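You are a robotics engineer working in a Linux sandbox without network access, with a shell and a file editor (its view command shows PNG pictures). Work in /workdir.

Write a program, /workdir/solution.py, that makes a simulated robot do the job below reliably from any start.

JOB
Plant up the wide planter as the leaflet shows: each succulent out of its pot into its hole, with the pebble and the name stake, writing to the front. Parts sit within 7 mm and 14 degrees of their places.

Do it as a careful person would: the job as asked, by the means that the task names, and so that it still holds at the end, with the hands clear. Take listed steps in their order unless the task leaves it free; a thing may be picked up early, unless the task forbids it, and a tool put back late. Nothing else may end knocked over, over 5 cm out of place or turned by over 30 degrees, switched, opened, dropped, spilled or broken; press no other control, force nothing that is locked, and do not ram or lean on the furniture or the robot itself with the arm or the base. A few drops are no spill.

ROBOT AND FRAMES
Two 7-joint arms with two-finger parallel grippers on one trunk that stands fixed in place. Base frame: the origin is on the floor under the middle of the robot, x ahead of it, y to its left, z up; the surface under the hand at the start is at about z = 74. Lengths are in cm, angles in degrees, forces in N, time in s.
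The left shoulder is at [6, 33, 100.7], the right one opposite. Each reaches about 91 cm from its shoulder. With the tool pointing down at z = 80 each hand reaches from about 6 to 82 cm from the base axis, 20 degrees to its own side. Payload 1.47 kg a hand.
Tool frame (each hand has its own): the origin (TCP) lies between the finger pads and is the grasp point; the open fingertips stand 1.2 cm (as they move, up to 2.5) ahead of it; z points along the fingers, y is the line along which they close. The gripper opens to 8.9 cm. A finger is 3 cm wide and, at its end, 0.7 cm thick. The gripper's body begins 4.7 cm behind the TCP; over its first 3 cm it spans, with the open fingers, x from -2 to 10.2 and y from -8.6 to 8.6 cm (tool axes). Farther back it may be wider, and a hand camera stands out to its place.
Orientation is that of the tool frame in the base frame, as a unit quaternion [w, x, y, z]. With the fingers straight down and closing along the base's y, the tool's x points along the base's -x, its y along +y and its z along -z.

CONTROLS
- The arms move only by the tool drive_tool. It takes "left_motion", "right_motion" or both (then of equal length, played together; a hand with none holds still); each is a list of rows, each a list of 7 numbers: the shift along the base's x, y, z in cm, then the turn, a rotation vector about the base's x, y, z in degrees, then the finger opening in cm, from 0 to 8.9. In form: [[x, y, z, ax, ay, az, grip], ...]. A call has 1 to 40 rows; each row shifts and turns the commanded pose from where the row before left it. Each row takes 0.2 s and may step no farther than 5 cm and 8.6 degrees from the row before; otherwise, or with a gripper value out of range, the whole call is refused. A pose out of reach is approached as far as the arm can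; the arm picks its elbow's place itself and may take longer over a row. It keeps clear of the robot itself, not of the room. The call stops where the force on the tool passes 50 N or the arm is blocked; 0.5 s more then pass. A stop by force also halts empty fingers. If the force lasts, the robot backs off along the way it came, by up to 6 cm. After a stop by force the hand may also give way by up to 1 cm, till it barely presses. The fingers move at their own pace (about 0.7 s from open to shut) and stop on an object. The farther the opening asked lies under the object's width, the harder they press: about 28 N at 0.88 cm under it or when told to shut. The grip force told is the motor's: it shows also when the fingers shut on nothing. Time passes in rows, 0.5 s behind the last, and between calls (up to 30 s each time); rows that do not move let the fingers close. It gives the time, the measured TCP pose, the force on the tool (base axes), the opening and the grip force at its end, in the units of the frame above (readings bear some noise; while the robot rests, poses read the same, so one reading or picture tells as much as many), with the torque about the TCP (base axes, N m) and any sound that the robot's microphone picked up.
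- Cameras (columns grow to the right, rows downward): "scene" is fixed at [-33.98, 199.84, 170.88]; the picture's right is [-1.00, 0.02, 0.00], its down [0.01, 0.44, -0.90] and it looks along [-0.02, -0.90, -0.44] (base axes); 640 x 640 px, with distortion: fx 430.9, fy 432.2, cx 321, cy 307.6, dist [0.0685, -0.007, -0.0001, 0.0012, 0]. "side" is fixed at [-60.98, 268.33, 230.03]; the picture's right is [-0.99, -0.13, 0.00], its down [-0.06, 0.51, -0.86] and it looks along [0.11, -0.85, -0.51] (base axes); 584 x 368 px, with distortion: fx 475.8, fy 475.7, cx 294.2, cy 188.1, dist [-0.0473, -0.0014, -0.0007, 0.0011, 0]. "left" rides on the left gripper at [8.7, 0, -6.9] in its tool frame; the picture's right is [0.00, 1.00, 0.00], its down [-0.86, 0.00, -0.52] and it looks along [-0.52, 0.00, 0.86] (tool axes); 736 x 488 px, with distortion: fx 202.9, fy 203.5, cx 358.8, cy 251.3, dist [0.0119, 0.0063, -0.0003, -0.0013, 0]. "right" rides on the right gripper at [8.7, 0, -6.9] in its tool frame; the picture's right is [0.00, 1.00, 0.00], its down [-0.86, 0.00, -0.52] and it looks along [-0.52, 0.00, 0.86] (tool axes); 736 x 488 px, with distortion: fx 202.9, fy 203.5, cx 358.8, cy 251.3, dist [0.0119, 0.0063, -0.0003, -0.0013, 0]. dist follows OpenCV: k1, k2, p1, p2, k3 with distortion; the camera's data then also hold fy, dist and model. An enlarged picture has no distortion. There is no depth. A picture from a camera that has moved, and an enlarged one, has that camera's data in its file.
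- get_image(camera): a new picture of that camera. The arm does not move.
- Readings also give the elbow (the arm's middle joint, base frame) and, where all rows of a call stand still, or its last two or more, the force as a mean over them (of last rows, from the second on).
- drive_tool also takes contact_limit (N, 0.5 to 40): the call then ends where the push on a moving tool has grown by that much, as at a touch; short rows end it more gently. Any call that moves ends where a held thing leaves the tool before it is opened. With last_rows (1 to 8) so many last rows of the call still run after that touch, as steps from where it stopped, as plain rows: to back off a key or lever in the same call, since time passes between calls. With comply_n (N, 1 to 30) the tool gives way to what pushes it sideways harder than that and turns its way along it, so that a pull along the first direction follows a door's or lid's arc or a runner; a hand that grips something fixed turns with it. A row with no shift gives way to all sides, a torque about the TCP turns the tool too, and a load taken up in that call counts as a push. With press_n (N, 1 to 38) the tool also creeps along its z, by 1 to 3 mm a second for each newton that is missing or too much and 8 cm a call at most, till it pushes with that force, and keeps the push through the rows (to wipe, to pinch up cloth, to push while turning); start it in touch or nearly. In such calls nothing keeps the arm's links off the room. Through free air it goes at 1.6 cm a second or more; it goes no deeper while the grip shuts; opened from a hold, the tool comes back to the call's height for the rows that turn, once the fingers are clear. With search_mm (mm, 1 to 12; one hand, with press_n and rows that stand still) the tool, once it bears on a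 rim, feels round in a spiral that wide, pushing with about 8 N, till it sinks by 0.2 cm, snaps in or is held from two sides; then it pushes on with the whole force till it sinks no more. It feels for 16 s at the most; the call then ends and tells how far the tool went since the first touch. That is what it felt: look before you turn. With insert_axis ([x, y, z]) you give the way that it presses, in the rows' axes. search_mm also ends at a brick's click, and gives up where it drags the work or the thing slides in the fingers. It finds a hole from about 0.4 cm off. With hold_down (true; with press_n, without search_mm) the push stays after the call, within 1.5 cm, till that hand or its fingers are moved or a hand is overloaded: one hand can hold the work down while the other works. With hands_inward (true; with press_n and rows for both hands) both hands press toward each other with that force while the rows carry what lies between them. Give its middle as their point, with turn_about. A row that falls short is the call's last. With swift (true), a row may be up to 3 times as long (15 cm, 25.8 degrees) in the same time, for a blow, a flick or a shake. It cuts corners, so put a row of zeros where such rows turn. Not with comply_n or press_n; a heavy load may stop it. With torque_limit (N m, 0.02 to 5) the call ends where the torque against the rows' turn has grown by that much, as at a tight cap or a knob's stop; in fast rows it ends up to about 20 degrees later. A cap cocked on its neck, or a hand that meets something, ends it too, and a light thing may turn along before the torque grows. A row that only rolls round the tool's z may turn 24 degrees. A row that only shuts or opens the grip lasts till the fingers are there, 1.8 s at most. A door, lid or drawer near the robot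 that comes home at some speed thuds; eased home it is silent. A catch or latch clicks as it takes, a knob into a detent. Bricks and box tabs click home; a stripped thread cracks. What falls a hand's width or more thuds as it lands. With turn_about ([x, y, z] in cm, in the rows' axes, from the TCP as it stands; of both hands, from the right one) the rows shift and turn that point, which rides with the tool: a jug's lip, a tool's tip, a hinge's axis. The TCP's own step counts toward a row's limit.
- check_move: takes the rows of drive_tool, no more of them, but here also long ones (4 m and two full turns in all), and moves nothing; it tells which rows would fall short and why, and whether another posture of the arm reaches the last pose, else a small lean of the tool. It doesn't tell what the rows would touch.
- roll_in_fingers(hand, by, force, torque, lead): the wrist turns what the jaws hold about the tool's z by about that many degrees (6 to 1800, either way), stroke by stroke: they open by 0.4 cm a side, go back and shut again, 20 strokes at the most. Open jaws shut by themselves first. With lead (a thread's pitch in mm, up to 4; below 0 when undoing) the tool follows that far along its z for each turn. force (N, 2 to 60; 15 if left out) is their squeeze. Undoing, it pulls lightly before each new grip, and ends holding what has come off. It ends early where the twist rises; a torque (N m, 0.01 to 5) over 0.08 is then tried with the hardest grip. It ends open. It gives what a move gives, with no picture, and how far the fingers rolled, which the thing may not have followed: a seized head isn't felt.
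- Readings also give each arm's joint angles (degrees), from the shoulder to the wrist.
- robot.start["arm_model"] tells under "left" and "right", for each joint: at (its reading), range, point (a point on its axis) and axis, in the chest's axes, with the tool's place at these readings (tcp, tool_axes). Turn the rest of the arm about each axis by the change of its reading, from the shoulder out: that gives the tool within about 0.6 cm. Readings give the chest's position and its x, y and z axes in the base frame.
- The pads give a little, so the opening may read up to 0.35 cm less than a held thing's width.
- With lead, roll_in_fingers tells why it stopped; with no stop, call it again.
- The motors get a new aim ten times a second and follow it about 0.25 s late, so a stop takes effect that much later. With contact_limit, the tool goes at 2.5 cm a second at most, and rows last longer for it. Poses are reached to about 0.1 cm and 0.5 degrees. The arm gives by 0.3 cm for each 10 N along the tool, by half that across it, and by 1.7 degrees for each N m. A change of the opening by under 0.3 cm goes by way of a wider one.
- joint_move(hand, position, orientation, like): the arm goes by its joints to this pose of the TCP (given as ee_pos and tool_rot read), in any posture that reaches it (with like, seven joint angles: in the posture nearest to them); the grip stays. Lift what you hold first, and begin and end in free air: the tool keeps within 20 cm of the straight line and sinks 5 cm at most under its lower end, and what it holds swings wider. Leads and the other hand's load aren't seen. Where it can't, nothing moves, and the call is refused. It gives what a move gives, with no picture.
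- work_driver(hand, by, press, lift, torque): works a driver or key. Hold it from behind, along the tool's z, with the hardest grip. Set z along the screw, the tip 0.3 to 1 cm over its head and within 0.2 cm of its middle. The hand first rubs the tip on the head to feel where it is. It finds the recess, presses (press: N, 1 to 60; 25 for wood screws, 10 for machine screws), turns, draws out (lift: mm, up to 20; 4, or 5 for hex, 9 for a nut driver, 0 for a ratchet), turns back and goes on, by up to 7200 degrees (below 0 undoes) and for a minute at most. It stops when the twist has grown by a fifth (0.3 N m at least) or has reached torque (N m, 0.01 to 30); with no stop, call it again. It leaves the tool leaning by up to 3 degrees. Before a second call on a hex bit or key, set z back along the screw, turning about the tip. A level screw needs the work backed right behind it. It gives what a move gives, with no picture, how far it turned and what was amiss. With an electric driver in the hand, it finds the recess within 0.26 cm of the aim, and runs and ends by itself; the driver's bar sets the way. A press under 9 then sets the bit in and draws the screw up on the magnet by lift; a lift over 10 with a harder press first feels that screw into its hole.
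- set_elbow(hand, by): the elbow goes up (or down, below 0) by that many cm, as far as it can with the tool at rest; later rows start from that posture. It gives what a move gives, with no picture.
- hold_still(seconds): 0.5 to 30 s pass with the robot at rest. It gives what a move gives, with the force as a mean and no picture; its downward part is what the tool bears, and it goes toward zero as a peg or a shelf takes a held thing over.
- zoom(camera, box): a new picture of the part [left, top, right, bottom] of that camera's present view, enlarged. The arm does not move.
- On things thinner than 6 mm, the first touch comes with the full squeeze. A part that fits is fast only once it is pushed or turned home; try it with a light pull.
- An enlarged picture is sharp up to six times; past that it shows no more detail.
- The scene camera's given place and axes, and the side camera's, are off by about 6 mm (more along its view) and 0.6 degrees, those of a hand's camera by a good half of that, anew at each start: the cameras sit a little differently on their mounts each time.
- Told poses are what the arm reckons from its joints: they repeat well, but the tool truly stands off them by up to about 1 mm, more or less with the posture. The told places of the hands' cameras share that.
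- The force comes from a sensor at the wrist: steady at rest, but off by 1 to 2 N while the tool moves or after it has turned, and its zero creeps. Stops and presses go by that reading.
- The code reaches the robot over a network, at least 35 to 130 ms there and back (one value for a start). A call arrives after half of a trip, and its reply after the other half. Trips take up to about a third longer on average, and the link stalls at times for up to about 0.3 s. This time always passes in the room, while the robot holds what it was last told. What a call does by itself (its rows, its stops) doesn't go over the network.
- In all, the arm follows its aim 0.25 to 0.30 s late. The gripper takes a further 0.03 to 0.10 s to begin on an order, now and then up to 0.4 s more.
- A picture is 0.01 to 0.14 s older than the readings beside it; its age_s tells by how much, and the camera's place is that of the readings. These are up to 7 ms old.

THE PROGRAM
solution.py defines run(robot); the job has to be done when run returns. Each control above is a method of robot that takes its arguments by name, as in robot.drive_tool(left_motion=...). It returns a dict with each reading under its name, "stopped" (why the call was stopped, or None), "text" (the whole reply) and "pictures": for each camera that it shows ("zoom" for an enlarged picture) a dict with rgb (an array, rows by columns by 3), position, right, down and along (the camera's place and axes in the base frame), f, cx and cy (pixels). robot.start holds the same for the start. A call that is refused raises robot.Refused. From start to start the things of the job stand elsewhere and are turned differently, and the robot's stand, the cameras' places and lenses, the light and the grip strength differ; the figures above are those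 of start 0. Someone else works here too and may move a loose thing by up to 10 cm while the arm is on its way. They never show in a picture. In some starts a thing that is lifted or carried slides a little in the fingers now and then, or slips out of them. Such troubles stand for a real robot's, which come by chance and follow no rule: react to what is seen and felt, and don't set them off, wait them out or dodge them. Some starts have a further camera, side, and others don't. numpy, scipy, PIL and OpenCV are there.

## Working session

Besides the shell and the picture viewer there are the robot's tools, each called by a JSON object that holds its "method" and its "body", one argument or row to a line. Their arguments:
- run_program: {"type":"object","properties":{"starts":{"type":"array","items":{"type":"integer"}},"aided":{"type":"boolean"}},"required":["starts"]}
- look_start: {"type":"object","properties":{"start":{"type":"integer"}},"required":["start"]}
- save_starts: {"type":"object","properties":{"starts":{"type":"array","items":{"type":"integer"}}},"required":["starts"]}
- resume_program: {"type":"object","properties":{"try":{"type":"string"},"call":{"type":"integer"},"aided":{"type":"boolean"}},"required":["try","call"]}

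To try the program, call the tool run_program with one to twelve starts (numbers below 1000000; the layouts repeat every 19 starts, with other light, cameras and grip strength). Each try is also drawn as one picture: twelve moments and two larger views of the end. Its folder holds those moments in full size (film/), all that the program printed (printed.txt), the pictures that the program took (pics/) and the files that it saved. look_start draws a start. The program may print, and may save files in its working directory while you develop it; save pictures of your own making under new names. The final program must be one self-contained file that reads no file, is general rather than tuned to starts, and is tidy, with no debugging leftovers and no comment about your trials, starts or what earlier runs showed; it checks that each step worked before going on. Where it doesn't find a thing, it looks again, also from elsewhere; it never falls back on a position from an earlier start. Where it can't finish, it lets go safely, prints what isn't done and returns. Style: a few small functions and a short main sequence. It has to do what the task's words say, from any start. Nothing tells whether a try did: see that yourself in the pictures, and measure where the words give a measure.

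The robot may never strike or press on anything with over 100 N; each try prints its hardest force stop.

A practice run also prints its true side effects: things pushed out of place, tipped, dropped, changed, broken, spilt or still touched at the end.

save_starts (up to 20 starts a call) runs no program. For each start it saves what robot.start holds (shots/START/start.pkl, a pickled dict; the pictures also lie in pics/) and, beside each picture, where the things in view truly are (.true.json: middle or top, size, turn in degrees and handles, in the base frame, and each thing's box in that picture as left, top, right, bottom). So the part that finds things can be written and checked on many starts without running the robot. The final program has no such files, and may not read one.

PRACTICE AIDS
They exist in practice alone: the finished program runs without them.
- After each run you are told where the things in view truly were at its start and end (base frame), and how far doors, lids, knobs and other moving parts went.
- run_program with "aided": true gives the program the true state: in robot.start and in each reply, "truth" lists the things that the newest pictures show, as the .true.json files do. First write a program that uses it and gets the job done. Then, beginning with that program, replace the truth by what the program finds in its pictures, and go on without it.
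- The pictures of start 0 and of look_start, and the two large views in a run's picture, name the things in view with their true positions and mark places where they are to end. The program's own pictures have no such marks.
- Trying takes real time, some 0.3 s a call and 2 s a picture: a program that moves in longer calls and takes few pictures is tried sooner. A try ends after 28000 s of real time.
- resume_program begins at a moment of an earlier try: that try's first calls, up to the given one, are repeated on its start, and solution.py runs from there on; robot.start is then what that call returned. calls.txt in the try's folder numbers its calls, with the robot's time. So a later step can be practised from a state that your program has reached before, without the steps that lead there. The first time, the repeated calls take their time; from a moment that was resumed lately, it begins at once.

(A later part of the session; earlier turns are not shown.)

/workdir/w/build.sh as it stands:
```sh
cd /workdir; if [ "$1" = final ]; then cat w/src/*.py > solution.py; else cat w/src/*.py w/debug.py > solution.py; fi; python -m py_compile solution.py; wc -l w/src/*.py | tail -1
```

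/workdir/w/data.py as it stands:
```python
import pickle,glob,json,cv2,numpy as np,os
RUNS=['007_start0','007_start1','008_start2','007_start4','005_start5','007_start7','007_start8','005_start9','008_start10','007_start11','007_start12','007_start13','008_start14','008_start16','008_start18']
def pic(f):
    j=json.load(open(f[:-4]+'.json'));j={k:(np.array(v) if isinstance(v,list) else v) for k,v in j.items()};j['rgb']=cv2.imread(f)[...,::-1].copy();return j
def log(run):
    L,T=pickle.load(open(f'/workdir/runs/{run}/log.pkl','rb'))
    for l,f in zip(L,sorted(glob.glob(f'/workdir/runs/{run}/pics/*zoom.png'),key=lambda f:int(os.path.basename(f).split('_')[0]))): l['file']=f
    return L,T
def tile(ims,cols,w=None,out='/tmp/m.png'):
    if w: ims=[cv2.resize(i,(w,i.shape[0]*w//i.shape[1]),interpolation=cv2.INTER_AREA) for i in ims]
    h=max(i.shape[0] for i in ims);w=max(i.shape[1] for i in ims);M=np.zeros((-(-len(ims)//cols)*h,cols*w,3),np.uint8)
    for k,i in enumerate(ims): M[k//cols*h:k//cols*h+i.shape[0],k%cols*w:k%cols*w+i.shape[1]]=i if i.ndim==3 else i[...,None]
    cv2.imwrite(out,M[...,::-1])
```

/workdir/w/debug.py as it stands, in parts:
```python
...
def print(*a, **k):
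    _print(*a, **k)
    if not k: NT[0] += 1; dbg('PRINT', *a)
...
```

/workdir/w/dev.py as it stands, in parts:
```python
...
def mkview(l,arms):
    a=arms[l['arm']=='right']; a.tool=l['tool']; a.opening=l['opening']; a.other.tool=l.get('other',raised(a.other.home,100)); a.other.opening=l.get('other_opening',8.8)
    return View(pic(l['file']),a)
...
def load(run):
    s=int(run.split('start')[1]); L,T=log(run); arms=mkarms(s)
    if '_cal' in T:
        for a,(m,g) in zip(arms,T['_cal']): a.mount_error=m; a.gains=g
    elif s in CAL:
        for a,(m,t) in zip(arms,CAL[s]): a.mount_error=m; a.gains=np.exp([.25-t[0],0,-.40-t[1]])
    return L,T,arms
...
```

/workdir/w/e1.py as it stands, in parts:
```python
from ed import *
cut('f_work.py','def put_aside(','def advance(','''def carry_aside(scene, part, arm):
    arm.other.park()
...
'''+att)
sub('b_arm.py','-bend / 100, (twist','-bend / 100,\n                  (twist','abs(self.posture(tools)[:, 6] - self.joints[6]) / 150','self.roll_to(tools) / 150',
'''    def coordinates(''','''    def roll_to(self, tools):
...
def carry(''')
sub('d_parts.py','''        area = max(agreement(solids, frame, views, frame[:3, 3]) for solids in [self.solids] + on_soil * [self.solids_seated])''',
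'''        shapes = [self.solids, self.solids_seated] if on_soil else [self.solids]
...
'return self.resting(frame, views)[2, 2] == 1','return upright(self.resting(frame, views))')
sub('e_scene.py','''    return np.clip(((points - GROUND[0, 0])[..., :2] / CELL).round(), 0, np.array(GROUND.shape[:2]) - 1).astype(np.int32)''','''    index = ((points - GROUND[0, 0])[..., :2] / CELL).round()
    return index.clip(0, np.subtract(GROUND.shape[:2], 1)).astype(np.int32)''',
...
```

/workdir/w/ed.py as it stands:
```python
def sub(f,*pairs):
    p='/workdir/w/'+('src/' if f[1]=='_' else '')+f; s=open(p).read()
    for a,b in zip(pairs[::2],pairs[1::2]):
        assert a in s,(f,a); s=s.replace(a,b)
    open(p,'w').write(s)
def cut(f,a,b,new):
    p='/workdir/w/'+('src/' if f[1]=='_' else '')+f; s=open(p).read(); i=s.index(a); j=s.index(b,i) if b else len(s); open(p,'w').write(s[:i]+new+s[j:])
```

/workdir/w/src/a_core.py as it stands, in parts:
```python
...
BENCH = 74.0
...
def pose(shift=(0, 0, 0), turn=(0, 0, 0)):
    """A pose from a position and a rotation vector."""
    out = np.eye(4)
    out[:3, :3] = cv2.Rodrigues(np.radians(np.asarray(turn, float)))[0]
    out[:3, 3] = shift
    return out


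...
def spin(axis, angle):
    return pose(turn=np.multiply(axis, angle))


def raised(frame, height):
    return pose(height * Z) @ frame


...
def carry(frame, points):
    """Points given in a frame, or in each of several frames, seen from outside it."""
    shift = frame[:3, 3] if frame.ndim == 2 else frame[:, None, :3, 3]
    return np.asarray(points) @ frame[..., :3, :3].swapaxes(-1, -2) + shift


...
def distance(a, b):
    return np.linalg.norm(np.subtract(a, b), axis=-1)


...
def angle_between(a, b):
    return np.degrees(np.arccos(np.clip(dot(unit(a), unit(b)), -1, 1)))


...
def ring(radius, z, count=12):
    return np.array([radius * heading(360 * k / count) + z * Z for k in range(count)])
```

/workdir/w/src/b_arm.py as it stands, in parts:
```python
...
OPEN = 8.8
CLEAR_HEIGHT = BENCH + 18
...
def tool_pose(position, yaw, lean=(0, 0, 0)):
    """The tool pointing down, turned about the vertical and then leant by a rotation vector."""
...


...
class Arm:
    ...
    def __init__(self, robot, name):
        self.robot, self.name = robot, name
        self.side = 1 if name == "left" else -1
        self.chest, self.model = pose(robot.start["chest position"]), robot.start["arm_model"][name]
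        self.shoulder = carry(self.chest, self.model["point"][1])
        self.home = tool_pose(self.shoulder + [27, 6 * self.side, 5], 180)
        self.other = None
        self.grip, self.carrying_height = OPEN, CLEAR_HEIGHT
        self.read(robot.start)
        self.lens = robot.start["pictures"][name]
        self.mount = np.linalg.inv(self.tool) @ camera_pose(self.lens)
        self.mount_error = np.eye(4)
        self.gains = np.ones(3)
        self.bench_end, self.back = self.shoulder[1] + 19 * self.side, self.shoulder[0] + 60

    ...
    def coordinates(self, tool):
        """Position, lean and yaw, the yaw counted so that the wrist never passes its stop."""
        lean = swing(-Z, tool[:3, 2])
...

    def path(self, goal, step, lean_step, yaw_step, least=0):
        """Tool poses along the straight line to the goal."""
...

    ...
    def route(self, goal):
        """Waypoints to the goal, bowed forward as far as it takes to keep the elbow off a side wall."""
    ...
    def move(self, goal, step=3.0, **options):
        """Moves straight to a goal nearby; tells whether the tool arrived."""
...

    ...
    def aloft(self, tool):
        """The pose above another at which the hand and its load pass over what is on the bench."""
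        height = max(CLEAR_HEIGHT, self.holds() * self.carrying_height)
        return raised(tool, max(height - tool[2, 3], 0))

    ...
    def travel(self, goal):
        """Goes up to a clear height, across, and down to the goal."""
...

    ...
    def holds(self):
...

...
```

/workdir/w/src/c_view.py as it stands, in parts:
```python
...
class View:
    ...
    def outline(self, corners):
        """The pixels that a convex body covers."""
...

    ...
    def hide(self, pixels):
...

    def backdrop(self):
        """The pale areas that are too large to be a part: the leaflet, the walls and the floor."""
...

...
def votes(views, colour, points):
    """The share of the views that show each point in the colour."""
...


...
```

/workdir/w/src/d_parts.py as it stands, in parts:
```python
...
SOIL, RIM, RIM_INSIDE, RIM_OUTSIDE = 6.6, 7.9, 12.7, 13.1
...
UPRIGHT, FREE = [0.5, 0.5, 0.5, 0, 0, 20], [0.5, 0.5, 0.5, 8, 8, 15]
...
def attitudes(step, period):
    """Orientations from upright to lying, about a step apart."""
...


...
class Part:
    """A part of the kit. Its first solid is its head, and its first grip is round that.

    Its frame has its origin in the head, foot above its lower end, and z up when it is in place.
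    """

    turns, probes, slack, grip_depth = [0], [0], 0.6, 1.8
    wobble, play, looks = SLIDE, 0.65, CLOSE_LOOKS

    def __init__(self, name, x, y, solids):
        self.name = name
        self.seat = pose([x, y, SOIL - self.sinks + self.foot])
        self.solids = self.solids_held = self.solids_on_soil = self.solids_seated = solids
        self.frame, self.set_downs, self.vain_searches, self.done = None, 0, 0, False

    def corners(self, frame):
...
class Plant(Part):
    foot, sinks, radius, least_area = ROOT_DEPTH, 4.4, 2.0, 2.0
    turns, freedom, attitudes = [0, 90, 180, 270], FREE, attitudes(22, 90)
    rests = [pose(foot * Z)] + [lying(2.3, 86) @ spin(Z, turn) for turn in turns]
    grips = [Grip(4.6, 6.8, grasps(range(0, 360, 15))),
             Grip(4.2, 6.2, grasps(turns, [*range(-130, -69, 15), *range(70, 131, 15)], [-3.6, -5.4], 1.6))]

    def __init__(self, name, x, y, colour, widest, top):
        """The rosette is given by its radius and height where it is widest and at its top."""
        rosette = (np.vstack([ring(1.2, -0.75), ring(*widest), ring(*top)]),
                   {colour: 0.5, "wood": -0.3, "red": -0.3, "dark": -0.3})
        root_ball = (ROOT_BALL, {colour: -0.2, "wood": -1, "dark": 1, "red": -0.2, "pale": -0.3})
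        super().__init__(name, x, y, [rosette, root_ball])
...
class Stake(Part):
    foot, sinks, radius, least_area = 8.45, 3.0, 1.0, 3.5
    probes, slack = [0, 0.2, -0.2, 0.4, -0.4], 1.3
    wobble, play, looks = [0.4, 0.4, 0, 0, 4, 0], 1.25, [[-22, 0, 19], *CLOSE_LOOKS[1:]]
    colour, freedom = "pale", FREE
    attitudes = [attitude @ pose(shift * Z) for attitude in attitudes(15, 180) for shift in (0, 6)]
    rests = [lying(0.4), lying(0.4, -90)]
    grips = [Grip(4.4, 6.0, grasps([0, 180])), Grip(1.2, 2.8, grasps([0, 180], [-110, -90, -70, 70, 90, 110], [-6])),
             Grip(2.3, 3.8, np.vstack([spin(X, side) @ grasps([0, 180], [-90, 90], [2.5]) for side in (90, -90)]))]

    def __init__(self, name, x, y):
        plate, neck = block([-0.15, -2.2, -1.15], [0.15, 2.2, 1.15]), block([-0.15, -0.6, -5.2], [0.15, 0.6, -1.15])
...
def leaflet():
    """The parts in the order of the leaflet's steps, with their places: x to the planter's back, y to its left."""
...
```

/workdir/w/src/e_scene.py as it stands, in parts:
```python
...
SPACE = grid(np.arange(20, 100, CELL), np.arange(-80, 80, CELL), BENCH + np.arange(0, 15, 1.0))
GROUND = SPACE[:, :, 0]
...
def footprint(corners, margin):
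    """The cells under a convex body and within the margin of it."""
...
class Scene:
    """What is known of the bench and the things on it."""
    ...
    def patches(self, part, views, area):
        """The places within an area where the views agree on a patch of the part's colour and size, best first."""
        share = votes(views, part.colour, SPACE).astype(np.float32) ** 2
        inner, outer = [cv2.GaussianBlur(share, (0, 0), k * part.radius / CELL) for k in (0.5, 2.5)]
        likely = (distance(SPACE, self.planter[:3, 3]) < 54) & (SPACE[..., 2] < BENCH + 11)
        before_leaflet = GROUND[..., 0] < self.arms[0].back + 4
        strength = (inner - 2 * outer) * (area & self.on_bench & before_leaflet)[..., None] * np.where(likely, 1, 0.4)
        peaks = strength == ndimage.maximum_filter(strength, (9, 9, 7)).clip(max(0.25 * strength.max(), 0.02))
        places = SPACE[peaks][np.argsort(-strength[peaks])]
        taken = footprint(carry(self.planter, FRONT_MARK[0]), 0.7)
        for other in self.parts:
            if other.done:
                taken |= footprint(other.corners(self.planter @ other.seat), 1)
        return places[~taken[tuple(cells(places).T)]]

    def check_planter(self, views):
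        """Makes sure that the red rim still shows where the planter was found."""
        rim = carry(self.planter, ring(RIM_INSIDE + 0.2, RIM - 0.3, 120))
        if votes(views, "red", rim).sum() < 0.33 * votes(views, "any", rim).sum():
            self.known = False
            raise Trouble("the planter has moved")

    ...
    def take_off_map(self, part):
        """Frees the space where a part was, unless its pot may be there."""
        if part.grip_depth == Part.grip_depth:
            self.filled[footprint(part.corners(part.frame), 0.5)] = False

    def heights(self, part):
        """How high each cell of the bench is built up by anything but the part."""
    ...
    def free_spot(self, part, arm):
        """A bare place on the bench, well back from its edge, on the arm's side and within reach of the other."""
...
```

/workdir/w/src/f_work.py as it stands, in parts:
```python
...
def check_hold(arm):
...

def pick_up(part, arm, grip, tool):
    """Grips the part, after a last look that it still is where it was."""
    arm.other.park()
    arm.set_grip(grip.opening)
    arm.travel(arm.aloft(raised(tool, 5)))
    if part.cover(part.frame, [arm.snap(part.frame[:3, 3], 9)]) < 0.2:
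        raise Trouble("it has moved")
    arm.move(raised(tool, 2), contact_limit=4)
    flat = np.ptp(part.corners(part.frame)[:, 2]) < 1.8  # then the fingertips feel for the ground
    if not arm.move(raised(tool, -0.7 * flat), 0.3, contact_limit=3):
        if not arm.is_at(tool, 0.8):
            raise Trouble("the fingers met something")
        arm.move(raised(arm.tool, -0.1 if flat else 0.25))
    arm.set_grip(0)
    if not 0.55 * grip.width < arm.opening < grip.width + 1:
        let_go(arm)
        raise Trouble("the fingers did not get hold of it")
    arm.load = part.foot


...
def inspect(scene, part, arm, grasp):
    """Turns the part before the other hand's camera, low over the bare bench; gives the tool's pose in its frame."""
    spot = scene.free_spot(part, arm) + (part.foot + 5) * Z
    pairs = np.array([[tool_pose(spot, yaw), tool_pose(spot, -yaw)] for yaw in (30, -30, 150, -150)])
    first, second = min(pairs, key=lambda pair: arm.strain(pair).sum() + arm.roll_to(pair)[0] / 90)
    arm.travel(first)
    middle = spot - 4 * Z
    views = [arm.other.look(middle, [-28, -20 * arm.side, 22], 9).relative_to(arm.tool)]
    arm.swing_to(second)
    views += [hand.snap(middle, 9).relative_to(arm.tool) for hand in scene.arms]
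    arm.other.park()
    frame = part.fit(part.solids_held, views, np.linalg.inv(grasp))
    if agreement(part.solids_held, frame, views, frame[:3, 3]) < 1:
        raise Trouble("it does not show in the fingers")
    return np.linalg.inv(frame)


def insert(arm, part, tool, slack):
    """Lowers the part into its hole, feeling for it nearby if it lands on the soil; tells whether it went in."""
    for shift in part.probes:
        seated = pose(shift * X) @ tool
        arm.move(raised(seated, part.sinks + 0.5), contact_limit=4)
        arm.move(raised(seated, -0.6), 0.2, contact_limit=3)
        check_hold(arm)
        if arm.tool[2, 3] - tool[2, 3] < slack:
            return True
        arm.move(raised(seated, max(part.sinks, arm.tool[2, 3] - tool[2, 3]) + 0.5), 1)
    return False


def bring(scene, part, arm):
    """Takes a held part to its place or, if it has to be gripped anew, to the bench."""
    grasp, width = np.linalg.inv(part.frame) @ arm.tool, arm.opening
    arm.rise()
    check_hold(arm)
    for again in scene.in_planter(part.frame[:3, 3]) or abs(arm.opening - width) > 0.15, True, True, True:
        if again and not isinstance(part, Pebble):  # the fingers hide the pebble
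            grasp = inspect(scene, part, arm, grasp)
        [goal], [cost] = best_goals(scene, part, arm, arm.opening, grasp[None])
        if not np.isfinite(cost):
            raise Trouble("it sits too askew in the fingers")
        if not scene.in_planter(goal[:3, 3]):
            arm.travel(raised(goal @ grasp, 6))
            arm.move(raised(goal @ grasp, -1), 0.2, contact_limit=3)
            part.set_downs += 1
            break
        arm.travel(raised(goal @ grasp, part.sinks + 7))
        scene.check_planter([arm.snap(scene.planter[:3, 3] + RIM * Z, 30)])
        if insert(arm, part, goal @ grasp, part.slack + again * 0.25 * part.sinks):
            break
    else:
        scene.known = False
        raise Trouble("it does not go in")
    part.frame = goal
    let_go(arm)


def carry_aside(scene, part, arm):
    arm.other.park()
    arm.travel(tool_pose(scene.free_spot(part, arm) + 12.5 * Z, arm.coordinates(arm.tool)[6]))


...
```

```bash
cd /workdir/w; python - <<'E'
from ed import *
sub('b_arm.py',
'''        self.grip, self.carrying_height = OPEN, CLEAR_HEIGHT
''','''        self.grip, self.overhang, self.skyline = OPEN, 0, BENCH
''',
'''        height = max(CLEAR_HEIGHT, self.holds() * self.carrying_height)
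''','''        height = max(CLEAR_HEIGHT, self.holds() * (self.skyline + 2 + self.overhang))
''')
sub('f_work.py',
'''    arm.load = part.foot
''','''    arm.overhang, arm.skyline = distance(part.corners(part.frame), arm.tool[:3, 3]).max(), BENCH + RIM


def carry_to(scene, part, arm, tool):
    """Takes a held part across, no higher than the things on the way ask for."""
    way = footprint(np.array([arm.tool, *arm.route(tool)])[:, :3, 3], 6.5)
    arm.skyline = np.clip(scene.heights(part)[way].max(), BENCH + RIM, BENCH + 13.5)
    arm.travel(tool)
''',
'''    arm.travel(first)
''','''    carry_to(scene, part, arm, first)
''',
'''            arm.travel(raised(goal @ grasp, 6))
''','''            carry_to(scene, part, arm, raised(goal @ grasp, 6))
''',
'''        arm.travel(raised(goal @ grasp, part.sinks + 7))
''','''        carry_to(scene, part, arm, raised(goal @ grasp, part.sinks + 6))
''',
'''    arm.travel(tool_pose(scene.free_spot(part, arm) + 12.5 * Z, arm.coordinates(arm.tool)[6]))
''','''    carry_to(scene, part, arm, tool_pose(scene.free_spot(part, arm) + 12.5 * Z, arm.coordinates(arm.tool)[6]))
''',
'''        if insert(arm, part, goal @ grasp, part.slack + again * 0.25 * part.sinks):
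''','''        if insert(arm, part, goal, grasp, part.slack + 0.6 * again):
''')
cut('f_work.py','def insert(','def bring(','''def insert(arm, part, goal, grasp, slack):
    """Lowers the part into its hole, feeling for it nearby if it lands on the soil; tells whether it went in."""
    for probe in part.probes:
        seated = goal @ probe @ grasp
        arm.move(raised(seated, part.sinks + 0.5), contact_limit=4)
        arm.move(raised(seated, -0.6), 0.2, contact_limit=3)
        check_hold(arm)
        short = arm.tool[2, 3] - seated[2, 3]
        if short < slack:
            return True
        arm.move(raised(seated, max(part.sinks, short) + 0.5), 1)
    return False


''')
sub('d_parts.py',
'''    turns, probes, slack, grip_depth = [0], [0], 0.6, 1.8
''','''    turns, probes, slack, grip_depth = [0], [np.eye(4)], 1.6, 1.8
''',
'''    turns, freedom, attitudes = [0, 90, 180, 270], FREE, attitudes(22, 90)
''','''    turns, freedom, attitudes = [0, 90, 180, 270], FREE, attitudes(22, 90)
    probes = [np.eye(4), *map(pose, ring(0.5, 0, 4)), spin(Z, 16), spin(Z, -16)]
''',
'''    probes, slack = [0, 0.2, -0.2, 0.4, -0.4], 1.3
''','''    probes, slack = [pose(shift * X) for shift in (0, 0.2, -0.2, 0.4, -0.4)], 1.3
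''')
E
grep -n "load\b" src/*.py debug.py rdrop.py; sed -n 1,12p ../runs/044_start203/dbg.txt | cut -c1-160
```

```text
src/b_arm.py:199:        """The pose above another at which the hand and its load pass over what is on the bench."""
src/f_work.py:214:    """Has a hand that is still shut set its load down on the bench and open; notes where to look for the part."""
6 survey ends [np.float64(73.5), np.float64(-53.0)] [array([1.05, 1.  , 0.98]), array([0.96, 1.  , 1.02])]
14   rim 0.93
14 planter [59.35  8.53] -0.16 None
  like 8.1  like 8.1  like 7.918 PURPLE [55.24 54.74 76.35] tilt 85 1.8
18   grasp left 4.6 [ 55.3  54.9  77.4 -15.4   1.7   0.  261.3] [0.85]
  cover 0.59 19   gripped 5.0
19   goal [ 64.9   4.9  83.3  -0.3 -70.    0.  180. ] [4.8]
19 REFUSED joint_move it found no way there; nothing moved
20 PRINT purple aeonium: the planter has moved
20 REFUSED joint_move it found no way there; nothing moved
20     stop drive_tool 3 [37.52, 7.5, 78.23] ): touch 
26 survey ends [np.float64(73.5), np.float64(-53.0)] [array([1.05, 1.  , 0.97]), array([0.96, 1.  , 1.02])]
```

```bash
cd /workdir/w; cat > t1.py <<'E'
from dev import *
for run in sorted(os.listdir('../runs')):
    if not os.path.exists(f'../runs/{run}/log.pkl') or run<'040': continue
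    L,T,arms=load(run); out=[]
    rim=carry(T['_planter'],ring(RIM_INSIDE+.2,RIM-.3,120))
    for l in L:
        if l['tag']=='bring' and 'file' in l:
            v=mkview(l,arms); r,a=votes([v],'red',rim).sum(),votes([v],'any',rim).sum()
            r2=votes([v],'red',rim+[1.5,1.5,0]).sum()
            if r/a<.72 or a<30: out.append('%.0f/%.0f(%.0f) lean %.0f'%(r,a,r2,angle_between(l['tool'][:3,2],-Z)))
    print(run,out)
E
python t1.py
```

```text
040_start146 ['5/9(0) lean 50']
041_start146 ['23/36(2) lean 23', '31/55(11) lean 70', '17/17(4) lean 15']
042_start190 ['43/61(13) lean 10', '46/66(6) lean 0']
042_start192 ['46/67(11) lean 10']
042_start195 ['28/30(5) lean 30']
042_start197 []
043_start22 ['7/9(0) lean 70', '1/4(0) lean 15', '33/59(10) lean 69']
043_start23 ['23/35(0) lean 60', '17/17(0) lean 20', '48/68(15) lean 10', '48/68(17) lean 9', '0/0(0) lean 15']
044_start193 []
044_start194 ['35/49(10) lean 20', '23/28(5) lean 30']
044_start196 ['6/9(0) lean 61']
044_start200 ['39/59(9) lean 10']
044_start202 ['13/13(0) lean 40']
044_start203 ['2/12(0) lean 70', '33/62(12) lean 60']
044_start204 ['27/29(3) lean 30']
044_start206 ['6/14(0) lean 50', '26/29(5) lean 30']/workdir/w/t1.py:10: RuntimeWarning: invalid value encountered in scalar divide
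  if r/a<.72 or a<30: out.append('%.0f/%.0f(%.0f) lean %.0f'%(r,a,r2,angle_between(l['tool'][:3,2],-Z)))
```

```bash
cd /workdir/w; python - <<'E'
from ed import *
sub('e_scene.py',
'''        if votes(views, "red", rim).sum() < 0.33 * votes(views, "any", rim).sum():
''','''        if votes(views, "red", rim).sum() + 4 < 0.37 * votes(views, "any", rim).sum():
''',
'''        likely = (distance(SPACE, self.planter[:3, 3]) < 54) & (SPACE[..., 2] < BENCH + 11)
        before_leaflet = GROUND[..., 0] < self.arms[0].back + 4
        strength = (inner - 2 * outer) * (area & self.on_bench & before_leaflet)[..., None] * np.where(likely, 1, 0.4)
''','''        behind = SPACE[..., 0] - self.planter[0, 3] - RIM_OUTSIDE  # the leaflet stands there
        likely = (distance(SPACE, self.planter[:3, 3]) < 54) & (SPACE[..., 2] < BENCH + 11) & (behind < 2)
        strength = (inner - 2 * outer) * (area & self.on_bench)[..., None] * (behind < 11) * np.where(likely, 1, 0.4)
''',
'''        """Frees the space where a part was, unless its pot may be there."""
''','''        """Takes a part out of the overview, and frees the space where it was unless its pot may be there."""
        for view in self.overview:
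            view.hide(view.outline(carry(part.frame, 1.2 * part.solids[0][0])))
''')
sub('f_work.py',
'''def pick_up(part, arm, grip, tool):
    """Grips the part, after a last look that it still is where it was."""
''','''def pick_up(part, arm, grip, tool, least_cover):
    """Grips the part, after a last look that it still is where it was."""
''',
''' 9)]) < 0.2:
''',''' 9)]) < least_cover:
''',
'''        pick_up(part, arm, grip, tool)
''','''        pick_up(part, arm, grip, tool, 0.2 / len(tried))
''')
E
cat > t1.py <<'E'
from dev import *
import re
for run in sorted(os.listdir('../runs')):
    if not os.path.exists(f'../runs/{run}/log.pkl') or run<'041' or run.startswith('043'): continue
    L,T,arms=load(run); s=Scene.__new__(Scene); s.arms=arms; s.planter=T['_planter']; s.parts=leaflet(); c=s.planter[:3,3]
    s.on_bench=(GROUND[...,0]>29)&(abs(GROUND[...,1]-c[1])<61); s.filled=np.ones(SPACE.shape[:3],bool)
    s.overview=[mkview(l,arms) for l in L[:6]]
    for v in s.overview: v.hide(v.backdrop())
    F={}
    for l in L:
        if l['tag']=='pick_up' and 'F' in l: F.setdefault(l['part'],l['F'])
    out=[]
    for p in s.parts:
        if p.name not in F: continue
        P=s.patches(p,s.overview,True); d=distance(P[:,:2],F[p.name][:2,3]); k=np.flatnonzero(d<7)
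        if len(k)==0 or k[0]>0: out.append((p.name[:6],k[:1],P[:2].tolist()))
        p.frame=F[p.name]; s.take_off_map(p); p.done=True
    print(run,out)
E
python t1.py
```

```text
041_start146 []
042_start190 []
042_start192 [('river ', array([1]), [[74.0, -1.0, 81.0], [54.5, -28.0, 76.0]])]
042_start195 []
042_start197 []
044_start193 []
044_start194 []
044_start196 []
044_start200 []
044_start202 []
044_start203 []
044_start204 []
044_start206 []
```

```bash
cd /workdir; sh w/build.sh; awk 'length>120' w/src/*.py; df -h /workdir | tail -1
```

```text
 1254 total
/dev/vda        252G  4.6G   77G   6% /
```

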